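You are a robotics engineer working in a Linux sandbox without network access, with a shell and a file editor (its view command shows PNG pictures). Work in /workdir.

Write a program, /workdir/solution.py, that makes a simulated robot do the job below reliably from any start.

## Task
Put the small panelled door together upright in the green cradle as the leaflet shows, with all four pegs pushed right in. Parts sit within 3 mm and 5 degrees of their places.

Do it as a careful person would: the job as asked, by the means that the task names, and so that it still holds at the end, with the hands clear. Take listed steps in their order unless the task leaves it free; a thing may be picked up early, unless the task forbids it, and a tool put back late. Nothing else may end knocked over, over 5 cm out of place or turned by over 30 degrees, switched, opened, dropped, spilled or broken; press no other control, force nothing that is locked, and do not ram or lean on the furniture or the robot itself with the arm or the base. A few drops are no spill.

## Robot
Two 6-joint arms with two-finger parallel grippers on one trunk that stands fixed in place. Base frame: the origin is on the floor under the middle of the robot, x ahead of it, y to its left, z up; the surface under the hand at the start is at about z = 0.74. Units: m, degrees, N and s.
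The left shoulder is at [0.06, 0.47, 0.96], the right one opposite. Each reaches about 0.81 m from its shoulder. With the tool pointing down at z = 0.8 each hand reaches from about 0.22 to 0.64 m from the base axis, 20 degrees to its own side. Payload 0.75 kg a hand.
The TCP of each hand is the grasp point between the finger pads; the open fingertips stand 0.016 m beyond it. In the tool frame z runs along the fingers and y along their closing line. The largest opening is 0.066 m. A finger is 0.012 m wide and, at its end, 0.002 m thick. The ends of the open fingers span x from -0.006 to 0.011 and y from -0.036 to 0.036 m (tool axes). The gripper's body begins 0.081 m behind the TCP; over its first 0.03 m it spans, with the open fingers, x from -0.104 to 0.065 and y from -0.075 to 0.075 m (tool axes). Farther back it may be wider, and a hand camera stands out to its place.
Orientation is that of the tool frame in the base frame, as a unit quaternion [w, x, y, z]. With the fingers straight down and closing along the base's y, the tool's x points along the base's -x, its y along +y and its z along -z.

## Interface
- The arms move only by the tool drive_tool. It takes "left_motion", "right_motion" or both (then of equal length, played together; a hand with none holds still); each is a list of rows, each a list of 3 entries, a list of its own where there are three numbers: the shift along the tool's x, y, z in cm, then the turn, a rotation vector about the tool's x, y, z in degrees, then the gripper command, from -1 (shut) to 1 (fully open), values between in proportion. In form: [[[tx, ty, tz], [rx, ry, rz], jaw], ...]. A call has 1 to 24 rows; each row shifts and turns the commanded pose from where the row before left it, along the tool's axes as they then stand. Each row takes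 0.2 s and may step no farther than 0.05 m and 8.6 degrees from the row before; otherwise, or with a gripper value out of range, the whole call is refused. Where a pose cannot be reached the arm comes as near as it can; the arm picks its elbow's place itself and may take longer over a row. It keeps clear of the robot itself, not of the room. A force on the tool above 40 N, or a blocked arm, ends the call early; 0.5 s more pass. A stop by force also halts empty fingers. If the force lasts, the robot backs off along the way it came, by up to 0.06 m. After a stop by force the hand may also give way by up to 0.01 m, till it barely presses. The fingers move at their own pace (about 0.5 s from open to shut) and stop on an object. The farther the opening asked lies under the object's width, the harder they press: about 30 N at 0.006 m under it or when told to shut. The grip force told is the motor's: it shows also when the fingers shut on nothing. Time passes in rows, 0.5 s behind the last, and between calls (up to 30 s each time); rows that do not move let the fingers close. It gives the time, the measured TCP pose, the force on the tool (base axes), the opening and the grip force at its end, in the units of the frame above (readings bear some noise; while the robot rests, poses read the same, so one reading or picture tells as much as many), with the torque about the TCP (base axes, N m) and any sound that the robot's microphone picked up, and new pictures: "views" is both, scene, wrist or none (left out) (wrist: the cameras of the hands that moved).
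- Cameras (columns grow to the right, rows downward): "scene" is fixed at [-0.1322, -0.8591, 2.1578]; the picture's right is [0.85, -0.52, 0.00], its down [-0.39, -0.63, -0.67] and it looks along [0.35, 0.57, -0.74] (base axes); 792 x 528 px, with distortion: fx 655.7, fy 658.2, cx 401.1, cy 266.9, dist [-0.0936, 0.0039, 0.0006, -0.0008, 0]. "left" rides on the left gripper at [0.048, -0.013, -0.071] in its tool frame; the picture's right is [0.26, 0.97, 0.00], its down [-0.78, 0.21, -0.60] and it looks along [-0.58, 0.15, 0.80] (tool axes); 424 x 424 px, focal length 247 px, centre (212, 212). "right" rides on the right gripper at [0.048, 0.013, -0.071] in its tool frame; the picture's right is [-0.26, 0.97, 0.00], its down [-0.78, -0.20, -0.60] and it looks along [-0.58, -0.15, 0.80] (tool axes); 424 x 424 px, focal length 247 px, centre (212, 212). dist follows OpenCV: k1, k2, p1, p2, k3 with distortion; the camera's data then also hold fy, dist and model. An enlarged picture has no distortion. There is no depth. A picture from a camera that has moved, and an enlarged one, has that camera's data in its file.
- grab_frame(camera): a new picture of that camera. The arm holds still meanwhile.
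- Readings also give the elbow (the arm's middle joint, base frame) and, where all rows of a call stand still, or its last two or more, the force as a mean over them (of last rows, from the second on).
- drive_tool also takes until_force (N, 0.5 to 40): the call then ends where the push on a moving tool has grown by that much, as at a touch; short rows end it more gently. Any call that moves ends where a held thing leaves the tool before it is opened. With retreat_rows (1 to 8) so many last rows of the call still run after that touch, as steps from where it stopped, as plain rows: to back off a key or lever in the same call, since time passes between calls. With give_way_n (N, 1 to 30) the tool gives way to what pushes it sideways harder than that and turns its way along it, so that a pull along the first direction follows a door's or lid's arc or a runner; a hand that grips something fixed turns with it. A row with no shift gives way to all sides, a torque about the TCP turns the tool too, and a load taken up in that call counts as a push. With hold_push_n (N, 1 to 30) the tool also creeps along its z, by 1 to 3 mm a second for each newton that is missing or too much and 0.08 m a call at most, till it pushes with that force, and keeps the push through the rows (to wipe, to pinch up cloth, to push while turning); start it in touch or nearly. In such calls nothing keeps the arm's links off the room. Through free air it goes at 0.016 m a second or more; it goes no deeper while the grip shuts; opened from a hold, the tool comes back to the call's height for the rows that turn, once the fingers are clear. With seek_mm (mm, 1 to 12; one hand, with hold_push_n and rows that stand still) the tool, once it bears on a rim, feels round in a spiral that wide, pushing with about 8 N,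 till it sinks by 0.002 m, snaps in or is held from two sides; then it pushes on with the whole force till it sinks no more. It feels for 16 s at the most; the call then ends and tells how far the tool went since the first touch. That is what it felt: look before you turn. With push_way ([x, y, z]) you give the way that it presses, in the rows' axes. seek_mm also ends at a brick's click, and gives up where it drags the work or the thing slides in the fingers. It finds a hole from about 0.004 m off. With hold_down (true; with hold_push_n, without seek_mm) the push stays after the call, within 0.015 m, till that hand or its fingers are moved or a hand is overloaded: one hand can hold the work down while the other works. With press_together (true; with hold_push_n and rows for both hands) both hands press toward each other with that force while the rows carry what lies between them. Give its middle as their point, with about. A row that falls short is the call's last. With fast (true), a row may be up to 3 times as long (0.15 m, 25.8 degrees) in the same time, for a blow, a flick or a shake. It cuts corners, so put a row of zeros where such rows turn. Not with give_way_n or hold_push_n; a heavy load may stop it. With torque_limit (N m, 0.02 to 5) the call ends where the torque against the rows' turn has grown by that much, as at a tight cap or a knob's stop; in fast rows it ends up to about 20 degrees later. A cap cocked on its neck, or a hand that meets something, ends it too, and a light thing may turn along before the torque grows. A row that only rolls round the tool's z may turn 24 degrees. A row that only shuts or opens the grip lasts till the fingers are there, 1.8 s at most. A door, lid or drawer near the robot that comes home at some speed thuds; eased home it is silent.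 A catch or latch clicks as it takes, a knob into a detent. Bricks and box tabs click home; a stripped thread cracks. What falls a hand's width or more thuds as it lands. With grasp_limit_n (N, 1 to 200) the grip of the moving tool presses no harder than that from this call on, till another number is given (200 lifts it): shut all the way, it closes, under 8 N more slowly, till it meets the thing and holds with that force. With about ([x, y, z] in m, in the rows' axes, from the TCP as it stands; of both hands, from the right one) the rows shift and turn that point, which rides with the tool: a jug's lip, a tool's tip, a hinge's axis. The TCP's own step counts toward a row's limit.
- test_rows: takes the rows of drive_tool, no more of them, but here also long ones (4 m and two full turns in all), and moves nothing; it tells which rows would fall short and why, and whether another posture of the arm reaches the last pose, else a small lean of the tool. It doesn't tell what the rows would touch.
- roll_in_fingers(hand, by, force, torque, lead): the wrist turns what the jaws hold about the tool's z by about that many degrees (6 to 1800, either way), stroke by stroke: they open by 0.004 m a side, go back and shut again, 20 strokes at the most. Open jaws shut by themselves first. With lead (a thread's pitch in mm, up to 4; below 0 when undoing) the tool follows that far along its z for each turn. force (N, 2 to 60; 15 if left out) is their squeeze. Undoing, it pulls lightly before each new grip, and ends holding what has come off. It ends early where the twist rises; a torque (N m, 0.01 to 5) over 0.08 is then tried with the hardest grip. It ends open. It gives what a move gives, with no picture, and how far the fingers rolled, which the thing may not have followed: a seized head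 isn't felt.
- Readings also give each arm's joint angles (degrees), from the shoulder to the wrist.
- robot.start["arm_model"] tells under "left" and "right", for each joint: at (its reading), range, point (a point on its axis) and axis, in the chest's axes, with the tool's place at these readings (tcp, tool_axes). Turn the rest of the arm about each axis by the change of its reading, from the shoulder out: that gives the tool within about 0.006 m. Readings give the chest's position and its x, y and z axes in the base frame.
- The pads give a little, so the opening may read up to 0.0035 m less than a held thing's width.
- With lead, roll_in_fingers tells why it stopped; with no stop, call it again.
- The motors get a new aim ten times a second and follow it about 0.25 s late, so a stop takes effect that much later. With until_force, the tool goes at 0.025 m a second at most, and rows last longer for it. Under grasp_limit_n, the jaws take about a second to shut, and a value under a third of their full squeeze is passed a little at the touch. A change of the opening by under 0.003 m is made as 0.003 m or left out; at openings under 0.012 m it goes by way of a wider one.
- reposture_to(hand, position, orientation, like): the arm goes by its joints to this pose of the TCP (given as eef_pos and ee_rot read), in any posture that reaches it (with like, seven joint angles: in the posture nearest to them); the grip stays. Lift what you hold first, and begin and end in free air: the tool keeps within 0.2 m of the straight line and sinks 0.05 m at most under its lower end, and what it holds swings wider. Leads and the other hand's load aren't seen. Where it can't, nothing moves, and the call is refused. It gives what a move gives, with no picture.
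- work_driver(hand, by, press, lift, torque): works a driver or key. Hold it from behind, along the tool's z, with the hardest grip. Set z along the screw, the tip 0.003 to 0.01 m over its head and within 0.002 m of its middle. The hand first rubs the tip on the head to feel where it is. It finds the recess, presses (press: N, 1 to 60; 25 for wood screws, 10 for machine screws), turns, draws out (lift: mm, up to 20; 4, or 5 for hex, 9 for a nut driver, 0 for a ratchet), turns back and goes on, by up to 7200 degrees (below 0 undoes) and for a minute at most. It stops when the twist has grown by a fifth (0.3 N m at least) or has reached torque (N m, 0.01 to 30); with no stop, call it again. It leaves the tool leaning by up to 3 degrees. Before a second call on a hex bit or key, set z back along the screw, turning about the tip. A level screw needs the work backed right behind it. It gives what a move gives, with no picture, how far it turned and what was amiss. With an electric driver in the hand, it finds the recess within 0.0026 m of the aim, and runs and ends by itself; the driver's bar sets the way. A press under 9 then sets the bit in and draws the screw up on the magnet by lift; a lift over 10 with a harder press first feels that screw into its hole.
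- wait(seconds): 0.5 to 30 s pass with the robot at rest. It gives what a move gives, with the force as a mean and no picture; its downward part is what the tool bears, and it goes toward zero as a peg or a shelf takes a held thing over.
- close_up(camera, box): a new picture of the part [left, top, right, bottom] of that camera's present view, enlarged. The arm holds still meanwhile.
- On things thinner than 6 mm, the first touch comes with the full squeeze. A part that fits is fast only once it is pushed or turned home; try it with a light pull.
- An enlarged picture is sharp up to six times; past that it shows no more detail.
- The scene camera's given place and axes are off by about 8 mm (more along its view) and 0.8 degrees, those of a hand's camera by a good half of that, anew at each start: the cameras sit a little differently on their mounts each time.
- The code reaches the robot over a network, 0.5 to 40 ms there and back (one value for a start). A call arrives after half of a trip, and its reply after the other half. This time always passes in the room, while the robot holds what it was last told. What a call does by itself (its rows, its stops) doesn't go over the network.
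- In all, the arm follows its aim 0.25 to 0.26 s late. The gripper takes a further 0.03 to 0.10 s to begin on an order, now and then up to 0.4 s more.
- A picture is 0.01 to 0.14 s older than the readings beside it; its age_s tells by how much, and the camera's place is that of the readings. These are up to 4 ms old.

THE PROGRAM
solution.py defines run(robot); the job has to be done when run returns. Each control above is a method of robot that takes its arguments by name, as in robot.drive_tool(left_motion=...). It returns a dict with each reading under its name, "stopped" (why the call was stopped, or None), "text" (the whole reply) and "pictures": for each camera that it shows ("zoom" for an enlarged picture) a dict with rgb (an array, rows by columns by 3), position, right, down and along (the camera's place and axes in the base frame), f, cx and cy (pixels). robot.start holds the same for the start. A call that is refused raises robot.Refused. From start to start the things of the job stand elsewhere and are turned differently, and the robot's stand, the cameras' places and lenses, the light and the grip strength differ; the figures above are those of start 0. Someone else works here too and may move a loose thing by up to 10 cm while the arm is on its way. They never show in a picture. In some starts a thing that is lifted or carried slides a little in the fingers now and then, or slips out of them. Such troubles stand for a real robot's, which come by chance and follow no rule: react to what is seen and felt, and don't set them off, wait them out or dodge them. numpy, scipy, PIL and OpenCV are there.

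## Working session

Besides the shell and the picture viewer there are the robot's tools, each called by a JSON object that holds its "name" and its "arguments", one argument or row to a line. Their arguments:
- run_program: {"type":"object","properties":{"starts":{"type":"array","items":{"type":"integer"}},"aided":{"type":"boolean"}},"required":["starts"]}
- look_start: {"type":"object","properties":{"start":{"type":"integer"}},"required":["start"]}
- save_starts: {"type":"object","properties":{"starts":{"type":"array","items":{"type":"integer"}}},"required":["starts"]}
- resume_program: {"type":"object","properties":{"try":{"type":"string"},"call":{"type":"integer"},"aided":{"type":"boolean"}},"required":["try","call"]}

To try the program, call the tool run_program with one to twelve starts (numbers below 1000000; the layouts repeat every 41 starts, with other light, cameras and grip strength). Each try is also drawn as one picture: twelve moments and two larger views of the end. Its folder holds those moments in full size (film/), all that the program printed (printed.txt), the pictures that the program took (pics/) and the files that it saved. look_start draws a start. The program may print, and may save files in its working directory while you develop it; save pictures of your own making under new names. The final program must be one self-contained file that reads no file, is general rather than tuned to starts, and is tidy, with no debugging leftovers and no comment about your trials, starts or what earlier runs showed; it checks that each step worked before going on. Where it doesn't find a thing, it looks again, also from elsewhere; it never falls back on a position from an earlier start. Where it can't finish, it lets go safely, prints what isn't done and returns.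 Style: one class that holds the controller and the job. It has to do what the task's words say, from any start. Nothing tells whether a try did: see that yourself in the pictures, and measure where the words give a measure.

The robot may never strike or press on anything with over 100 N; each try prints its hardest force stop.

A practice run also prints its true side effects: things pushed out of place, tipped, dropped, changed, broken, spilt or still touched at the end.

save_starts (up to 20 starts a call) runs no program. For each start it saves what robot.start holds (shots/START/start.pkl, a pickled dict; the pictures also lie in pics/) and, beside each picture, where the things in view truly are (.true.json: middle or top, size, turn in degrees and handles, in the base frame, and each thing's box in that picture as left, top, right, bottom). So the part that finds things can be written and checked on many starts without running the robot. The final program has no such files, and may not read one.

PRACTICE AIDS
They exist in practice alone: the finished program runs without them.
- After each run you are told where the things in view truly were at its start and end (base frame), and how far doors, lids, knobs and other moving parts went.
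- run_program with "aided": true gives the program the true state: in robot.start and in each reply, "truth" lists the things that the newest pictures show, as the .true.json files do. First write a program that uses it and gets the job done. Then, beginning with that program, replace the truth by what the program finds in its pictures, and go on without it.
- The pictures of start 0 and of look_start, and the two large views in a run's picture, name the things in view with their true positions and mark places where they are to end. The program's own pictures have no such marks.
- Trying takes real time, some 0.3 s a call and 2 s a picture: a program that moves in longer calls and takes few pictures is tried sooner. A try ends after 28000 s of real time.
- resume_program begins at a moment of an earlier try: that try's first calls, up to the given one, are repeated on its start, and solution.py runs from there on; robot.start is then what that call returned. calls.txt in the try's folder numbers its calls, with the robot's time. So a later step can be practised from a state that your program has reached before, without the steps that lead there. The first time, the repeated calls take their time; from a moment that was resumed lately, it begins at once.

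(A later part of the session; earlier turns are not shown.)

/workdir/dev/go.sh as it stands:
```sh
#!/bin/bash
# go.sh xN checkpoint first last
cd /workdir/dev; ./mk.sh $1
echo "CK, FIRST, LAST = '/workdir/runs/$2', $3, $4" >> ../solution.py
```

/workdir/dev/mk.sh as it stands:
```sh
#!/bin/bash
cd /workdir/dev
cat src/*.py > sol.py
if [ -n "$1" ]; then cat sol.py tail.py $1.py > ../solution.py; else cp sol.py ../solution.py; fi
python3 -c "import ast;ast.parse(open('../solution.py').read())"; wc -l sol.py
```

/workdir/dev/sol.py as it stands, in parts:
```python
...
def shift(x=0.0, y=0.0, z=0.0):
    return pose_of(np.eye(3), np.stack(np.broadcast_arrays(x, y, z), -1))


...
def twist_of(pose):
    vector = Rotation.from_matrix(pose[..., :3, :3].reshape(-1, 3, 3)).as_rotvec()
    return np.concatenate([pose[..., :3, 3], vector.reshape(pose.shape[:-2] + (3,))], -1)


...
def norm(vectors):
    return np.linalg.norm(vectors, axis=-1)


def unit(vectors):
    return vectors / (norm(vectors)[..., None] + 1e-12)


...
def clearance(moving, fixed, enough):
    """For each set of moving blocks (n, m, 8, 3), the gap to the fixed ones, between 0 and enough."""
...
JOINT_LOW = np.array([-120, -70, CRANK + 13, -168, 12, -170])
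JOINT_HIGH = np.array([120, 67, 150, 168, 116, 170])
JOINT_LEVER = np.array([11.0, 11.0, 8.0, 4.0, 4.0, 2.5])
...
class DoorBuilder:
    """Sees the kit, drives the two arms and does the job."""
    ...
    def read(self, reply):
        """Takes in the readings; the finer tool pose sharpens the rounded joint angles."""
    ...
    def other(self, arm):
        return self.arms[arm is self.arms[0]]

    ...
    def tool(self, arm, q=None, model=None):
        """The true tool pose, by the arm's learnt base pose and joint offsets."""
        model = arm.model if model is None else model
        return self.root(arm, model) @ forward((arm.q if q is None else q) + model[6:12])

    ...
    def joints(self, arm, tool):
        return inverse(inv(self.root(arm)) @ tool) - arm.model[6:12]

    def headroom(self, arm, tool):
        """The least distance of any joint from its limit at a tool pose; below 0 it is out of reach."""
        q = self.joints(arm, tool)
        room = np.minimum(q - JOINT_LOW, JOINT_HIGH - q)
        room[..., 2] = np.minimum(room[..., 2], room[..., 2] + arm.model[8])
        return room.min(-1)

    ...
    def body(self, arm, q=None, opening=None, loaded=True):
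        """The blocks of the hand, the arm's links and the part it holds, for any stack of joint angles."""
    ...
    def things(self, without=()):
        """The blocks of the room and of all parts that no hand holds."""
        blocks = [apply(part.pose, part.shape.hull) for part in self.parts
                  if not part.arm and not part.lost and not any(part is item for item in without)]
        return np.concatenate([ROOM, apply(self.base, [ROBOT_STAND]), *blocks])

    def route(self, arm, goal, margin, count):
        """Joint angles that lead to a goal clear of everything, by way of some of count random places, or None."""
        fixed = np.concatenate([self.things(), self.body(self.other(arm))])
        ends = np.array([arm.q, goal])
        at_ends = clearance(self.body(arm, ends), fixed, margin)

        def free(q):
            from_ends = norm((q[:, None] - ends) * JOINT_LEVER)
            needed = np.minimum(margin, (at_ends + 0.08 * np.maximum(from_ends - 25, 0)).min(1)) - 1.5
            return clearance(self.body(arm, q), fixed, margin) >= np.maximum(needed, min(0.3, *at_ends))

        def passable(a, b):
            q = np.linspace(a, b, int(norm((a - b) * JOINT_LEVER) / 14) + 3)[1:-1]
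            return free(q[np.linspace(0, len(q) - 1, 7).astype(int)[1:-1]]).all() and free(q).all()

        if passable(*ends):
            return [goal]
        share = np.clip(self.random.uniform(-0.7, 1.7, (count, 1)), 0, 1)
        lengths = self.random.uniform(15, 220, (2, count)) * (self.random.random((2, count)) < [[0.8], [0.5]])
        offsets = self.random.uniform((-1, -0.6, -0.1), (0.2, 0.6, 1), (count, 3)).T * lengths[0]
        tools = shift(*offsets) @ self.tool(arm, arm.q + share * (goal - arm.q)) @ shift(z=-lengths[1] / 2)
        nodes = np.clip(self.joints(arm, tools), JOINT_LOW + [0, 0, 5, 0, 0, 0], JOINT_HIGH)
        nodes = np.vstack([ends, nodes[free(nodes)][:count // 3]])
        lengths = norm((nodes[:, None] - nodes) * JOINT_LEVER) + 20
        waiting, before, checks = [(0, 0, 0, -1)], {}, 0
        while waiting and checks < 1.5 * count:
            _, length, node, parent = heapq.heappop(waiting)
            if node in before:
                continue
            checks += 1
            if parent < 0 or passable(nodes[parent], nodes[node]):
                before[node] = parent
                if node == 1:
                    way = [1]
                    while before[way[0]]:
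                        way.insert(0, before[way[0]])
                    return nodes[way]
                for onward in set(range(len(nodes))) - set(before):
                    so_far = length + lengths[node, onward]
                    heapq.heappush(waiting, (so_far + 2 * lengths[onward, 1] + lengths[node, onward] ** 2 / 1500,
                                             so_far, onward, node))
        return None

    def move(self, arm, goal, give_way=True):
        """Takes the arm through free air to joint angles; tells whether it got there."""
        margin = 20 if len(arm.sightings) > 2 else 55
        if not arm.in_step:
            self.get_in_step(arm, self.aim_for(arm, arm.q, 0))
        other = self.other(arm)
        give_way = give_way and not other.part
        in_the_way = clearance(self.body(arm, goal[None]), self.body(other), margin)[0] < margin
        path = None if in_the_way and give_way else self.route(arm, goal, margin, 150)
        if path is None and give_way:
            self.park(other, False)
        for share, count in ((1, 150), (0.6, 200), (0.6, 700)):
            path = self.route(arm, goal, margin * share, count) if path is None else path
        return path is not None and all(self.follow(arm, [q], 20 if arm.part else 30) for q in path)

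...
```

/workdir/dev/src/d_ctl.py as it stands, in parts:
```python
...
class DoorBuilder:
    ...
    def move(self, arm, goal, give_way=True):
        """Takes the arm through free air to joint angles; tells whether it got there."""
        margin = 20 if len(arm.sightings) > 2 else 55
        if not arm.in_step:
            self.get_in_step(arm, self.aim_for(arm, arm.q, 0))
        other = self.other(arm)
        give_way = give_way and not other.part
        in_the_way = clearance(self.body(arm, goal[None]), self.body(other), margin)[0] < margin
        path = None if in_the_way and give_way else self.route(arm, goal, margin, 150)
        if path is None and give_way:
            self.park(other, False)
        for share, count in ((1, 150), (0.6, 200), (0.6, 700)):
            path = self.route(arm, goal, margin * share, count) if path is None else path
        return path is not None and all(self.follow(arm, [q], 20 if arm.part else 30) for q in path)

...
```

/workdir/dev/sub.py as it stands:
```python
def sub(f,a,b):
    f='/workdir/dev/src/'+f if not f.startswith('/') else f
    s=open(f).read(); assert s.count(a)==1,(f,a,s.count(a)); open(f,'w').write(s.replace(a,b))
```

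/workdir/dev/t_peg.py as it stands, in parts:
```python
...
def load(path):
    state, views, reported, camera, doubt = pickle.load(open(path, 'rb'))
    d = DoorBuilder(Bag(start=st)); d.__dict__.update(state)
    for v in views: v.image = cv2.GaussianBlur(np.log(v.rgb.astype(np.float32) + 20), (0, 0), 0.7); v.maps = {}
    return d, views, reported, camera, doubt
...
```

{"name": "resume_program", "arguments": {
  "try": "021_start0",
  "call": 238,
  "aided": true
}}

```text
start 0: the program ran to its end; ended at 668 s after 50 calls; force stops 0; side effects: pd muntin is still touched; picture: runs/022_start0/film.png
truly, at the start (base frame, m): wide bottom rail middle [0.42, 0.02, 0.781], turned -90.0 degrees; narrow top rail middle [0.355, 0.02, 0.777], turned -90.0 degrees; oak stile middle [0.56, 0.37, 0.864], turned -90.0 degrees; oak stile middle [0.56, 0.295, 0.864], turned -90.0 degrees; oak muntin middle [0.56, 0.225, 0.832], turned -90.0 degrees; walnut panel middle [0.49, -0.205, 0.833], turned -90.0 degrees; maple panel middle [0.49, -0.295, 0.833], turned -90.0 degrees; maple panel middle [0.57, -0.205, 0.833], turned -90.0 degrees; walnut panel middle [0.57, -0.295, 0.833], turned -90.0 degrees; walnut peg middle [0.43, 0.355, 0.775], turned -90.0 degrees; walnut peg middle [0.43, 0.305, 0.775], turned -90.0 degrees; walnut peg middle [0.43, 0.255, 0.775], turned -90.0 degrees; walnut peg middle [0.43, 0.205, 0.775], turned -90.0 degrees; door cradle middle [0.52, 0.02, 0.797], turned -90.0 degrees; panelled door kit board middle [0.47, 0.02, 0.767], turned -90.0 degrees
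truly, at the end (base frame, m): wide bottom rail middle [0.521, 0.02, 0.817], turned -90.0 degrees; narrow top rail middle [0.355, 0.02, 0.777], turned -90.0 degrees; oak stile middle [0.521, -0.088, 0.9], turned 90.0 degrees; oak stile middle [0.521, 0.127, 0.9], turned -90.0 degrees; oak muntin middle [0.562, 0.224, 0.883], turned -89.0 degrees; walnut panel middle [0.49, -0.205, 0.833], turned -90.0 degrees; maple panel middle [0.57, -0.205, 0.833], turned -90.0 degrees; walnut panel middle [0.57, -0.295, 0.833], turned -90.0 degrees; walnut peg middle [0.43, 0.355, 0.775], turned -90.0 degrees; walnut peg middle [0.514, 0.127, 0.817], turned -107.0 degrees; walnut peg middle [0.514, -0.087, 0.817], turned 89.0 degrees; door cradle middle [0.521, 0.02, 0.797], turned -90.0 degrees; panelled door kit board middle [0.47, 0.02, 0.767], turned -90.0 degrees; panelled door leaflet middle [0.817, 0.009, 0.873], turned -88.0 degrees; oak drawer pull middle [0.405, -0.69, 0.754], turned 87.0 degrees
 {} 
        focus 0.64 [-0.01  0.01 -0.    0.01  0.02  0.  ] sd [0.16 0.18 0.08 0.38 0.35 0.5 ]
[247 t=578 r=41] take left peg True support 0.6428571428571429 opening 12.5 [ 0.05  0.   -0.54  0.   -0.17  0.  ]
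[255 t=598 r=66] look right True q=0.91 n=1 dt=1.5 cam [ 0.21  0.41  0.24 -0.06  0.06 -0.01] weak {} 
        focus 0.94 [-0.17  0.04  0.58  0.   -0.24 -0.02] sd [0.37 0.53 0.18 0.41 0.39 0.68]
[258 t=601 r=70] look right True q=0.91 n=1 dt=1.4 cam [ 0.19  0.33  0.08 -0.05  0.06 -0.03] weak {} 
        focus 0.99 [ 0.14 -0.38  0.29  0.03  0.17  0.12] sd [0.33 0.48 0.17 0.32 0.27 0.67]
[259 t=604 r=73]     hover [-2.81 -0.11  0.42  0.12  0.13 -0.  ] F [-1.4  0.8  0.9] w 12.5
[260 t=606 r=76]     press [ 3.3  -0.86 -0.03 -0.04  0.13 -0.47] F [-3.7  2.8  2.4] w 12.5
[261 t=608 r=79]     press [ 2.14 -0.82 -0.09  0.18  0.09 -0.12] F [-3.7  5.4  2. ] w 12.5
[264 t=614 r=88]     lowered [-0.92 -1.14 -0.06 -0.01 -0.03 -0.17] F [-2.6  2.6  1. ] w 12.5
[266 t=614 r=90] look right True q=0.91 n=1 dt=1.6 cam [-0.05  0.3   0.01 -0.03  0.06 -0.03] weak {} 
        focus 1.0 [-0.11  0.08 -0.08 -0.01 -0.04 -0.05] sd [0.34 0.49 0.21 0.31 0.27 0.67]
[270 t=621 r=99] look left True q=0.92 n=1 dt=1.6 cam [ 0.   -0.2  -0.16  0.02  0.   -0.01] weak {} 
        focus 0.75 [-1.21 -0.22  0.23 -0.01 -1.99 -0.03] sd [0.18 0.2  0.38 0.35 0.37 0.  ]
[272 t=621 r=101] look right True q=0.89 n=1 dt=2.0 cam [ 0.07  0.17  0.27 -0.08  0.04 -0.05] weak {} 
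        focus 0.75 [ 0.51 -0.13  0.2   0.01 -0.59 -0.49] sd [0.13 0.17 0.12 0.26 0.27 0.  ]
[272 t=621 r=101] STEP 4 True peg true [ -6. 107.  58.] yaw -107.0 tilt 93 est-true [-0.19 -0.63 -0.33] rot [ -1.09 -92.26  -0.17]
[273 t=624 r=102] CHECKPOINT 4
[273 t=624 r=103] plan muntin cost 3.6 lift 0.0 dt=0.6 [('left', np.int64(30), array([ 8.,  0., 65.]), array([ 0.87,  0.  , -0.5 ]))] None
[277 t=634 r=111] look left True q=0.91 n=1 dt=1.0 cam [-0.01  0.09  0.17  0.03  0.03 -0.01] weak {} 
        focus 0.97 [-0.    0.    0.01 -0.    0.01  0.  ] sd [0.1  0.09 0.06 0.05 0.06 0.11]
[283 t=648 r=122] take left muntin True support 0.96875 opening 29.0 [-0.1   0.    0.1  -0.    0.08 -0.  ]
[286 t=661 r=141] slow route 3.4s left 12.0 None
[286 t=661 r=141] MOVE FAILED left (array([-57.24,  42.92,  68.72,  65.25,  51.93,  86.88]),) [-36.5   28.08 107.95 103.58  32.93  52.21]
[286 t=661 r=141] STEP 5 False muntin true [ 41. 205. 123.] yaw -89.0 tilt 90 est-true [ 0.55 -1.16 -0.5 ] rot [-0.07 -0.06 -0.04]
[287 t=667 r=146] CHECKPOINT fail
```

```bash
cd /workdir/dev; cat t_route.py; cat t_plan.py; ls ../runs/022_start0
```

```text
import sys, glob, cProfile, pstats
exec(open('/workdir/dev/sol.py').read()); exec(open('/workdir/dev/tail.py').read())
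for f in sorted(glob.glob('/workdir/runs/*/route*.pk')):
    st, name, goal, margin = pickle.load(open(f, 'rb'))
    d = DoorBuilder.__new__(DoorBuilder); d.__dict__.update(st); arm = d.arms[name == 'right']
    fixed = np.concatenate([d.things(), d.body(d.other(arm))])
    print(f, name, arm.q.round(), goal.round(), clearance(d.body(arm, np.array([arm.q, goal])), fixed, 22), twist_of(d.tool(arm))[:3].round(), twist_of(d.tool(arm, goal))[:3].round())
    for m in (20, 20, 20, 20, 12, 12):
        t = time.time()
        if len(sys.argv) > 1 and m == 11:
            cProfile.run('r = d.route(arm, goal, m, 150)', '/tmp/p'); pstats.Stats('/tmp/p').sort_stats('tottime').print_stats(8)
        else: r = d.route(arm, goal, m, 150)
        print('   ', m, f'{time.time() - t:.1f}s', None if r is None else (len(r), norm(np.diff(np.vstack([arm.q, r]), axis=0) * JOINT_LEVER).sum().round()))
import sys
exec(open('/workdir/dev/sol.py').read()); exec(open('/workdir/dev/tail.py').read())
st = pickle.load(open('/workdir/shots/0/start.pkl', 'rb'))
print({k: [len(f.tools) for f in v] for k, v in GRIPS.items()})
for cx, cy in ((520, 20), (520, 120), (470, 20), (570, 70)):
    d = DoorBuilder(Bag(start=st)); d.base = inv(shift(cx, cy, 759)); P = d.parts
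    print('LAYOUT', cx, cy)
    def S(k, seat, hover, releases, width=None): return Bag(part=P[k], seat=lambda: seat, way=[shift(z=hover), shift(z=hover / 2), np.eye(4)], releases=releases, width=width)
    def D(k, s):
        lean = shift(0, -22.35 * s, 0) @ turn(X, 8.5 * s) @ shift(0, 22.35 * s, 0)
        return Bag(part=P[k], seat=lambda: shift(0, 75 * s, 71), way=[shift(0, -20 * s, 15), shift(0, -20 * s, 0), lean], releases=(0,), width=44.7)
    peg = lambda y, z: shift(6, y, z) @ turn(Y, -90)
    steps = [S(2, shift(z=36), 14, (0, 2, 4, 6)), S(4, shift(0, -107, 36), 50, (0, 3)), S(5, shift(0, 107, 36), 50, (0, 3)),
             S(14, peg(-107, 58), 22, (4, 7)), S(13, peg(107, 58), 22, (4, 7)), S(6, shift(z=71.6), 14, (0, 2)),
             D(7, -1), D(10, 1), S(8, shift(0, -29, 71), 145, (4, 5, 6, 7), 44.7), S(9, shift(0, 29, 71), 145, (4, 5, 6, 7), 44.7),
             S(3, shift(z=210), 42, (0, 3)), S(12, peg(-107, 228), 22, (4, 7)), S(11, peg(107, 228), 22, (4, 7))]
    for step in steps:
        part = step.part; tools = np.concatenate([f.tools for f in GRIPS[part.kind]]); widths = np.concatenate([[f.width] * len(f.tools) for f in GRIPS[part.kind]])
        if part.kind in sys.argv[1:]:
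          print(part.kind, step.seat()[:3, 3], 'lift', d.lift_height(part))
          for arm in d.arms:
            t = time.time(); a, poses = d.rate_taking(arm, part); b, twins, lifts = d.rate_leaving(arm, part, step)
            out = f'   {arm.name:5s} take {np.isfinite(a).sum()} leave {np.isfinite(b).sum()} both {np.isfinite(a + b).sum()} {time.time() - t:.1f}s'
            c = a + b if np.isfinite(a + b).any() else b
            if np.isfinite(c).any():
                k = c.argmin(); T = step.seat() @ step.way[-1] @ shift(z=lifts[k]) @ twins[k] @ tools[k]
                out += f' cost {a[k]:.1f}+{b[k]:.1f} w={widths[k]} tip {apply(T, FINGERTIP)} dir {T[:3, 2]} rel {lifts[k]} q {d.joints(arm, T).round()}'
            print(out)
        part.pose = step.seat()
L0243.jpg
L0255.jpg
L0258.jpg
L0266.jpg
L0270.jpg
L0272.jpg
L0277.jpg
calls.txt
ck_4.pk
ck_fail.pk
film
film.png
moves.pk
pics
printed.txt
route0286_12.pk
solution.py
```

```bash
cd /workdir/dev; cat > t_route2.py <<'E'
import sys, glob
exec(open('/workdir/dev/sol.py').read()); exec(open('/workdir/dev/tail.py').read())
f=sys.argv[1]
st, name, goal, margin = pickle.load(open(f, 'rb'))
d = DoorBuilder.__new__(DoorBuilder); d.__dict__.update(st); arm = d.arms[name == 'right']
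fixed = np.concatenate([d.things(), d.body(d.other(arm))])
print(f, name, arm.q.round(), goal.round(), d.other(arm).q.round(), twist_of(d.tool(arm))[:3].round(), twist_of(d.tool(arm, goal))[:3].round())
for q in (arm.q, goal):
    B=d.body(arm,q)
    for i,b in enumerate(B):
        g=np.array([clearance(b[None,None], fx[None], 30)[0] for fx in fixed])
        for k in np.flatnonzero(g<25): print('   block',i,'fixed',k,fixed[k].min(0).round(),fixed[k].max(0).round(),g[k].round(1))
    print()
E
python3 t_route2.py ../runs/022_start0/route0286_12.pk
```

```text
../runs/022_start0/route0286_12.pk left [-37.  28. 108. 104.  33.  52.] [-57.  43.  69.  65.  52.  87.] [ -5. -23. 102.  -0. 101.  -5.] [ 34. 204. 121.] [ -6.  -0. 167.]
   block 4 fixed 19 [-9. 88. 36.] [ 12. 126. 246.] 6.8
   block 5 fixed 19 [-9. 88. 36.] [ 12. 126. 246.] 16.5
   block 12 fixed 6 [ 17. 177.   0.] [ 63. 381.  35.] 23.4
   block 13 fixed 6 [ 17. 177.   0.] [ 63. 381.  35.] 15.0

   block 12 fixed 14 [ -9. -89.  36.] [11. 88. 80.] 24.0
   block 12 fixed 15 [  -3. -126.   36.] [  5. 124.  80.] 24.0
   block 13 fixed 13 [  11. -146.   -0.] [ 36. 144.  75.] 20.6
   block 13 fixed 14 [ -9. -89.  36.] [11. 88. 80.] 15.6
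   block 13 fixed 15 [  -3. -126.   36.] [  5. 124.  80.] 15.6
```

```bash
cd /workdir/dev; cat >> t_route2.py <<'E'
for m in (20,20,20,12,12,12):
    t=time.time(); r=d.route(arm,goal,m,200); print(m, f'{time.time() - t:.1f}s', None if r is None else (len(r), norm(np.diff(np.vstack([arm.q, r]), axis=0) * JOINT_LEVER).sum().round()))
T=d.tool(arm)
for v in ([-1,0,0],[-1,.3,0],[-1,0,1],[0,0,1],[0,.5,1],[-.87,0,.5]):
    tools=shift(*(np.outer(np.arange(0,260,20),unit(np.array(v,float)))).T)@T
    print(v, clearance(d.body(arm,d.joints(arm,tools)),fixed,30).round(), d.headroom(arm,tools).round())
T=d.tool(arm,goal)
for v in ([-1,0,0],[-1,.3,0],[-1,0,1],[0,0,1],[0,.5,1],[-.87,0,.5]):
    tools=shift(*(np.outer(np.arange(0,260,20),unit(np.array(v,float)))).T)@T
    print(v, clearance(d.body(arm,d.joints(arm,tools)),fixed,30).round(), d.headroom(arm,tools).round())
E
python3 t_route2.py ../runs/022_start0/route0286_12.pk
```

```text
../runs/022_start0/route0286_12.pk left [-37.  28. 108. 104.  33.  52.] [-57.  43.  69.  65.  52.  87.] [ -5. -23. 102.  -0. 101.  -5.] [ 34. 204. 121.] [ -6.  -0. 167.]
   block 4 fixed 19 [-9. 88. 36.] [ 12. 126. 246.] 6.8
   block 5 fixed 19 [-9. 88. 36.] [ 12. 126. 246.] 16.5
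   block 12 fixed 6 [ 17. 177.   0.] [ 63. 381.  35.] 23.4
   block 13 fixed 6 [ 17. 177.   0.] [ 63. 381.  35.] 15.0

   block 12 fixed 14 [ -9. -89.  36.] [11. 88. 80.] 24.0
   block 12 fixed 15 [  -3. -126.   36.] [  5. 124.  80.] 24.0
   block 13 fixed 13 [  11. -146.   -0.] [ 36. 144.  75.] 20.6
   block 13 fixed 14 [ -9. -89.  36.] [11. 88. 80.] 15.6
   block 13 fixed 15 [  -3. -126.   36.] [  5. 124.  80.] 15.6

20 1.0s None
20 1.0s None
20 0.8s (5, np.float64(863.0))
12 0.5s (3, np.float64(725.0))
12 0.5s (4, np.float64(708.0))
12 0.9s None
[-1, 0, 0] [ 7. 15. 15. 25. 30. 30. 30. 30. 30. 20.  9.  0.  0.] [21. 23. 24. 26. 28. 25. 22. 19. 17. 14. 12. 11.  9.]
[-1, 0.3, 0] [ 7. 15. 15. 23. 30. 30. 29. 28. 25. 27. 13.  3.  0.] [21. 22. 24. 25. 25. 21. 17. 13. 10.  6.  3. -0. -3.]
[-1, 0, 1] [ 7. 21. 30. 30. 30. 30. 30. 30. 30. 30. 30. 30. 30.] [21. 22. 22. 23. 24. 25. 26. 28. 29. 28. 28. 28. 28.]
[0, 0, 1] [ 7.  7.  7.  7. 11. 21. 30. 30. 30. 30. 30. 30. 30.] [21. 20. 20. 19. 19. 20. 21. 22. 23. 24. 26. 28. 31.]
[0, 0.5, 1] [ 7. 12. 20. 29. 30. 30. 30. 30. 30. 30. 30. 30. 30.] [21. 20. 18. 17. 16. 15. 14. 13. 13. 13. 13. 14. 15.]
[-0.87, 0, 0.5] [ 7. 24. 30. 30. 30. 30. 30. 30. 30. 30. 30. 30. 30.] [21. 22. 23. 24. 25. 27. 26. 24. 23. 21. 20. 19. 19.]
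[-1, 0, 0] [16. 16. 24. 30. 30. 30. 30. 30. 30. 30. 30. 30. 30.] [24. 26. 28. 30. 31. 33. 34. 35. 36. 36. 37. 38. 36.]
[-1, 0.3, 0] [16. 16. 24. 30. 30. 30. 30. 30. 30. 30. 30. 30. 30.] [24. 27. 30. 32. 34. 37. 39. 40. 42. 44. 43. 41. 38.]
[-1, 0, 1] [16. 30. 30. 30. 30. 30. 30. 30. 30. 30. 30. 30. 30.] [24. 27. 29. 32. 34. 36. 38. 40. 42. 43. 44. 43. 40.]
[0, 0, 1] [16. 30. 30. 30. 30. 30. 30. 30. 30. 30. 30. 30. 30.] [ 24.  26.  27.  28.  29.  30.  31.  29.  25.  20.  13.   4. -14.]
[0, 0.5, 1] [16. 30. 28. 30. 26. 21. 21. 12.  4. 11. 29. 30. 30.] [24. 27. 30. 33. 35. 38. 40. 41. 42. 43. 43. 44. 45.]
[-0.87, 0, 0.5] [16. 26. 30. 30. 30. 30. 30. 30. 30. 30. 30. 30. 30.] [24. 27. 29. 32. 34. 36. 38. 40. 41. 43. 44. 42. 40.]
```

```bash
cd /workdir/dev; python3 - <<'E'
s=open('src/d_ctl.py').read()
a=s.index("    def route(self, arm, goal, margin, count):"); b=s.index("    def move(self, arm, goal, give_way=True):")
new='''    def route(self, arm, goal, margin, count):
        """Joint angles that lead to a goal clear of everything, or None.

        Two trees grow from the ends toward count random places until they meet.
        """
        fixed = np.concatenate([self.things(), self.body(self.other(arm))])
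        ends = np.array([arm.q, goal])
        at_ends = clearance(self.body(arm, ends), fixed, margin)

        def length(a, b):
            return norm((a - b) * JOINT_LEVER)

        def free(q):
            needed = np.minimum(margin, (at_ends + 0.08 * np.maximum(length(q[:, None], ends) - 25, 0)).min(1)) - 1.5
            return clearance(self.body(arm, q), fixed, margin) >= np.maximum(needed, min(0.3, *at_ends))

        def between(a, b):
            return np.linspace(a, b, int(length(a, b) / 14) + 3)[1:-1]

        def passable(a, b):
            q = between(a, b)
            return free(q[np.linspace(0, len(q) - 1, 7).astype(int)[1:-1]]).all() and free(q).all()

        def straightened(way):
            farthest = next(k for k in range(len(way) - 1, 0, -1) if k == 1 or passable(way[0], way[k]))
            return way[:1] + (straightened(way[farthest:]) if farthest < len(way) - 1 else way[-1:])

        if passable(*ends):
            return [goal]
        share = np.clip(self.random.uniform(-0.7, 1.7, (count, 1)), 0, 1)
        lengths = self.random.uniform(40, 240, (2, count)) * (self.random.random((2, count)) < [[0.85], [0.5]])
        offsets = self.random.uniform((-1, -0.5, -0.1), (0.2, 0.5, 1), (count, 3)).T * lengths[0]
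        tools = shift(*offsets) @ self.tool(arm, arm.q + share * (goal - arm.q)) @ shift(z=-lengths[1] / 2)
        places = np.clip(self.joints(arm, tools), JOINT_LOW + [0, 0, 5, 0, 0, 0], JOINT_HIGH)
        trees, found = [[[end]] for end in ends], []
        for place in places[free(places)]:
            branches = []
            for tree in trees:
                branch = min(tree, key=lambda nodes: length(nodes[-1], place) + 25 * len(nodes))
                q = between(branch[-1], place)
                reached = np.argmin(np.append(free(q), False))
                if reached == len(q):
                    branches.append(branch + [place])
                    tree.append(branches[-1])
                elif reached > 6:
                    tree.append(branch + [q[reached - 4]])
            if len(branches) == 2:
                found.append(np.array(straightened(branches[0] + branches[1][-2::-1])))
            if len(found) == 4:
                break
        return min(found, key=lambda way: (length(way[1:], way[:-1]) + 150).sum())[1:] if found else None

'''
open('src/d_ctl.py','w').write(s[:a]+new+s[b:])
E
./mk.sh; cat > t_route.py <<'E'
import sys, glob
exec(open('/workdir/dev/sol.py').read()); exec(open('/workdir/dev/tail.py').read())
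for f in sorted(glob.glob('/workdir/runs/*/route*.pk')):
    st, name, goal, margin = pickle.load(open(f, 'rb'))
    d = DoorBuilder.__new__(DoorBuilder); d.__dict__.update(st); arm = d.arms[name == 'right']
    fixed = np.concatenate([d.things(), d.body(d.other(arm))])
    print(f, name, arm.q.round(), goal.round(), clearance(d.body(arm, np.array([arm.q, goal])), fixed, 22), twist_of(d.tool(arm))[:3].round(), twist_of(d.tool(arm, goal))[:3].round())
    out=[]
    for m in (20, 20, 20, 20, 20, 12, 12):
        t = time.time(); r = d.route(arm, goal, m, 150)
        out.append(f'{m}:{time.time() - t:.1f}s '+ str(None if r is None else (len(r), int(norm(np.diff(np.vstack([arm.q, r]), axis=0) * JOINT_LEVER).sum()))))
    print('    ',*out)
E
python3 t_route.py
```

```text
1468 sol.py
/workdir/runs/018_start0/route0343_22.pk right [ 65.  36.  80. -86.  61. -72.] [-8. 55. 75. 72. 84. 54.] [22.   16.09] [-50. -51. 227.] [  51. -376.   76.]
     20:1.8s None 20:1.5s None 20:1.4s None 20:0.9s (4, 1651) 20:1.7s None 12:0.4s (4, 1955) 12:0.7s (4, 1743)
/workdir/runs/018_start0/route0345_22.pk right [ 65.  36.  80. -86.  61. -72.] [-8. 55. 75. 72. 84. 54.] [22.   16.09] [-50. -52. 228.] [  51. -376.   76.]
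     20:1.8s None 20:1.0s (4, 1544) 20:1.5s None 20:1.8s None 20:1.6s None 12:0.4s (4, 1659) 12:0.5s (4, 1882)
/workdir/runs/018_start0/route0361_22.pk right [-4. 51. 77. 73. 82. 57.] [  79.    4.  114. -107.   47.  -38.] [12.06 22.  ] [  52. -341.  103.] [-213.  -51.  333.]
     20:0.6s (3, 1838) 20:0.6s (3, 1797) 20:0.3s (3, 1489) 20:0.3s (3, 1757) 20:0.9s (3, 2028) 12:0.5s (3, 1938) 12:1.3s (3, 1801)
/workdir/runs/022_start0/route0286_12.pk left [-37.  28. 108. 104.  33.  52.] [-57.  43.  69.  65.  52.  87.] [ 6.82 15.62] [ 34. 204. 121.] [ -6.  -0. 167.]
     20:0.5s (3, 930) 20:0.3s (3, 1153) 20:0.2s (4, 1003) 20:0.2s (3, 964) 20:0.3s (3, 1056) 12:0.1s (3, 1172) 12:0.3s (3, 1436)
```

```bash
cd /workdir/dev; python3 - <<'E'
from sub import sub
sub('d_ctl.py',"((1, 150), (0.6, 200), (0.6, 700))","((1, 150), (0.6, 300), (0.4, 800))")
E
./go.sh x5 022_start0/ck_4.pk 5 12
```

```text
1468 sol.py
```

{"name": "resume_program", "arguments": {
  "try": "022_start0",
  "call": 273,
  "aided": true
}}

```text
start 0: the program ran to its end; ended at 1548 s after 441 calls; force stops 0; side effects: none; picture: runs/023_start0/film.png
truly, at the start (base frame, m): wide bottom rail middle [0.42, 0.02, 0.781], turned -90.0 degrees; narrow top rail middle [0.355, 0.02, 0.777], turned -90.0 degrees; oak stile middle [0.56, 0.37, 0.864], turned -90.0 degrees; oak stile middle [0.56, 0.295, 0.864], turned -90.0 degrees; oak muntin middle [0.56, 0.225, 0.832], turned -90.0 degrees; walnut panel middle [0.49, -0.205, 0.833], turned -90.0 degrees; maple panel middle [0.49, -0.295, 0.833], turned -90.0 degrees; maple panel middle [0.57, -0.205, 0.833], turned -90.0 degrees; walnut panel middle [0.57, -0.295, 0.833], turned -90.0 degrees; walnut peg middle [0.43,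 0.355, 0.775], turned -90.0 degrees; walnut peg middle [0.43, 0.305, 0.775], turned -90.0 degrees; walnut peg middle [0.43, 0.255, 0.775], turned -90.0 degrees; walnut peg middle [0.43, 0.205, 0.775], turned -90.0 degrees; door cradle middle [0.52, 0.02, 0.797], turned -90.0 degrees; panelled door kit board middle [0.47, 0.02, 0.767], turned -90.0 degrees
truly, at the end (base frame, m): wide bottom rail middle [0.521, 0.02, 0.817], turned -90.0 degrees; narrow top rail middle [0.52, 0.019, 0.987], turned -90.0 degrees; oak stile middle [0.52, -0.088, 0.9], turned 90.0 degrees; oak stile middle [0.521, 0.127, 0.9], turned -90.0 degrees; oak muntin middle [0.52, 0.018, 0.904], turned -90.0 degrees; walnut panel middle [0.52, -0.056, 0.904], turned -90.0 degrees; maple panel middle [0.52, -0.011, 0.904], turned -90.0 degrees; maple panel middle [0.521, 0.048, 0.904], turned 89.0 degrees; walnut panel middle [0.521, 0.094, 0.904], turned -90.0 degrees; walnut peg middle [0.514, 0.127, 0.987], turned 85.0 degrees; walnut peg middle [0.513, 0.127, 0.817], turned -107.0 degrees; walnut peg middle [0.512, -0.088, 0.817], turned 90.0 degrees; door cradle middle [0.52, 0.02, 0.797], turned -90.0 degrees; panelled door kit board middle [0.47, 0.02, 0.767], turned -90.0 degrees; panelled door leaflet middle [0.817, 0.009, 0.873], turned -88.0 degrees
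ok left True q=0.77 n=2 dt=3.0 cam [ 1.76 -1.18  0.4   0.21 -0.57 -0.38] weak {} 
        focus 0.71 [-0.57  0.02  0.02 -0.   -1.68 -1.38] sd [0.32 0.57 0.73 0.58 0.56 0.  ]
[677 t=1443 r=888] look right True q=0.83 n=2 dt=4.3 cam [ 0.42  0.19  0.07  0.02 -0.08  0.04] weak {} 
        focus 0.69 [-0.95 -0.37  0.3  -0.01 -1.1  -0.34] sd [0.19 0.26 0.24 0.29 0.32 0.  ]
[677 t=1443 r=888] STEP 11 True peg true [  -7. -107.  228.] yaw 73.0 tilt 94 est-true [ 0.6   0.05 -0.44] rot [ -1.11 -92.45  -1.3 ]
[678 t=1448 r=890] CHECKPOINT 11
[678 t=1448 r=924] plan peg cost 2.5 lift 0.0 dt=33.9 [('left', np.int64(14), array([ 0.,  0., 24.]), array([-0.,  0., -1.]))] None
[683 t=1490 r=941] look left True q=0.92 n=2 dt=1.1 cam [ 0.04 -0.29 -0.11  0.01  0.02 -0.03] weak {} 
        focus 0.67 [ 0.01  0.   -0.   -0.04  0.06  0.  ] sd [0.18 0.2  0.08 0.39 0.4  0.5 ]
[687 t=1500 r=947] take left peg True support 0.6666666666666666 opening 12.5 [0.63 0.   0.5  0.   0.08 0.  ]
[695 t=1520 r=963] look right True q=0.91 n=1 dt=1.4 cam [ 0.09  0.11 -0.24 -0.05  0.04 -0.04] weak {} 
        focus 0.99 [ 0.39  0.84  0.03 -0.01  0.37  0.83] sd [0.31 0.38 0.31 0.31 0.29 0.61]
[698 t=1522 r=966] look right True q=0.89 n=1 dt=1.3 cam [ 0.16  0.09 -0.2  -0.05 -0.   -0.01] weak {} 
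        focus 1.0 [ 0.04 -0.08 -0.13 -0.02  0.01  0.03] sd [0.27 0.35 0.27 0.25 0.22 0.61]
[701 t=1528 r=971]     hover [-2.17  1.02 -0.73 -0.01  0.15  0.06] F [-0.1  0.9 -1.8] w 12.5
[702 t=1530 r=973]     press [ 3.13 -1.39  0.18 -0.09 -0.14  0.03] F [-4.6  4.1  1.1] w 12.5
[703 t=1532 r=976]     press [ 2.75 -2.15  1.16  0.07 -0.29 -0.17] F [-6.   4.1  2.3] w 12.5
[704 t=1535 r=982]     lowered [-0.38 -0.8   0.08  0.06  0.05 -0.11] F [ 0.4 -0.6 -1.5] w 12.5
[706 t=1535 r=983] look right True q=0.91 n=1 dt=1.5 cam [-0.13 -0.15 -0.07  0.02  0.06 -0.04] weak {} 
        focus 1.0 [ 0.03  0.16 -0.07 -0.02 -0.04 -0.06] sd [0.28 0.35 0.29 0.24 0.22 0.6 ]
[710 t=1542 r=991] look left True q=0.75 n=2 dt=3.1 cam [ 0.15 -2.86  0.95 -0.73 -0.02  0.11] weak {} 
        focus 0.71 [ 0.87 -0.06  0.01  0.01 -2.05  2.5 ] sd [0.39 0.57 0.74 0.69 0.67 0.  ]
[712 t=1542 r=995] look right True q=0.87 n=2 dt=3.8 cam [ 0.15  0.19 -0.29  0.02  0.    0.04] weak {'peg11': 0.5} 
        focus 0.5 [ 0.52 -0.95 -0.61  0.05  0.01 -1.74] sd [0.25 0.33 0.24 0.39 0.44 0.  ]
[712 t=1542 r=995] STEP 12 True peg true [ -6. 107. 228.] yaw 85.0 tilt 93 est-true [ 3.69 -1.31 -1.31] rot [  0.69 -91.68   0.46]
[713 t=1547 r=996] CHECKPOINT 12
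```

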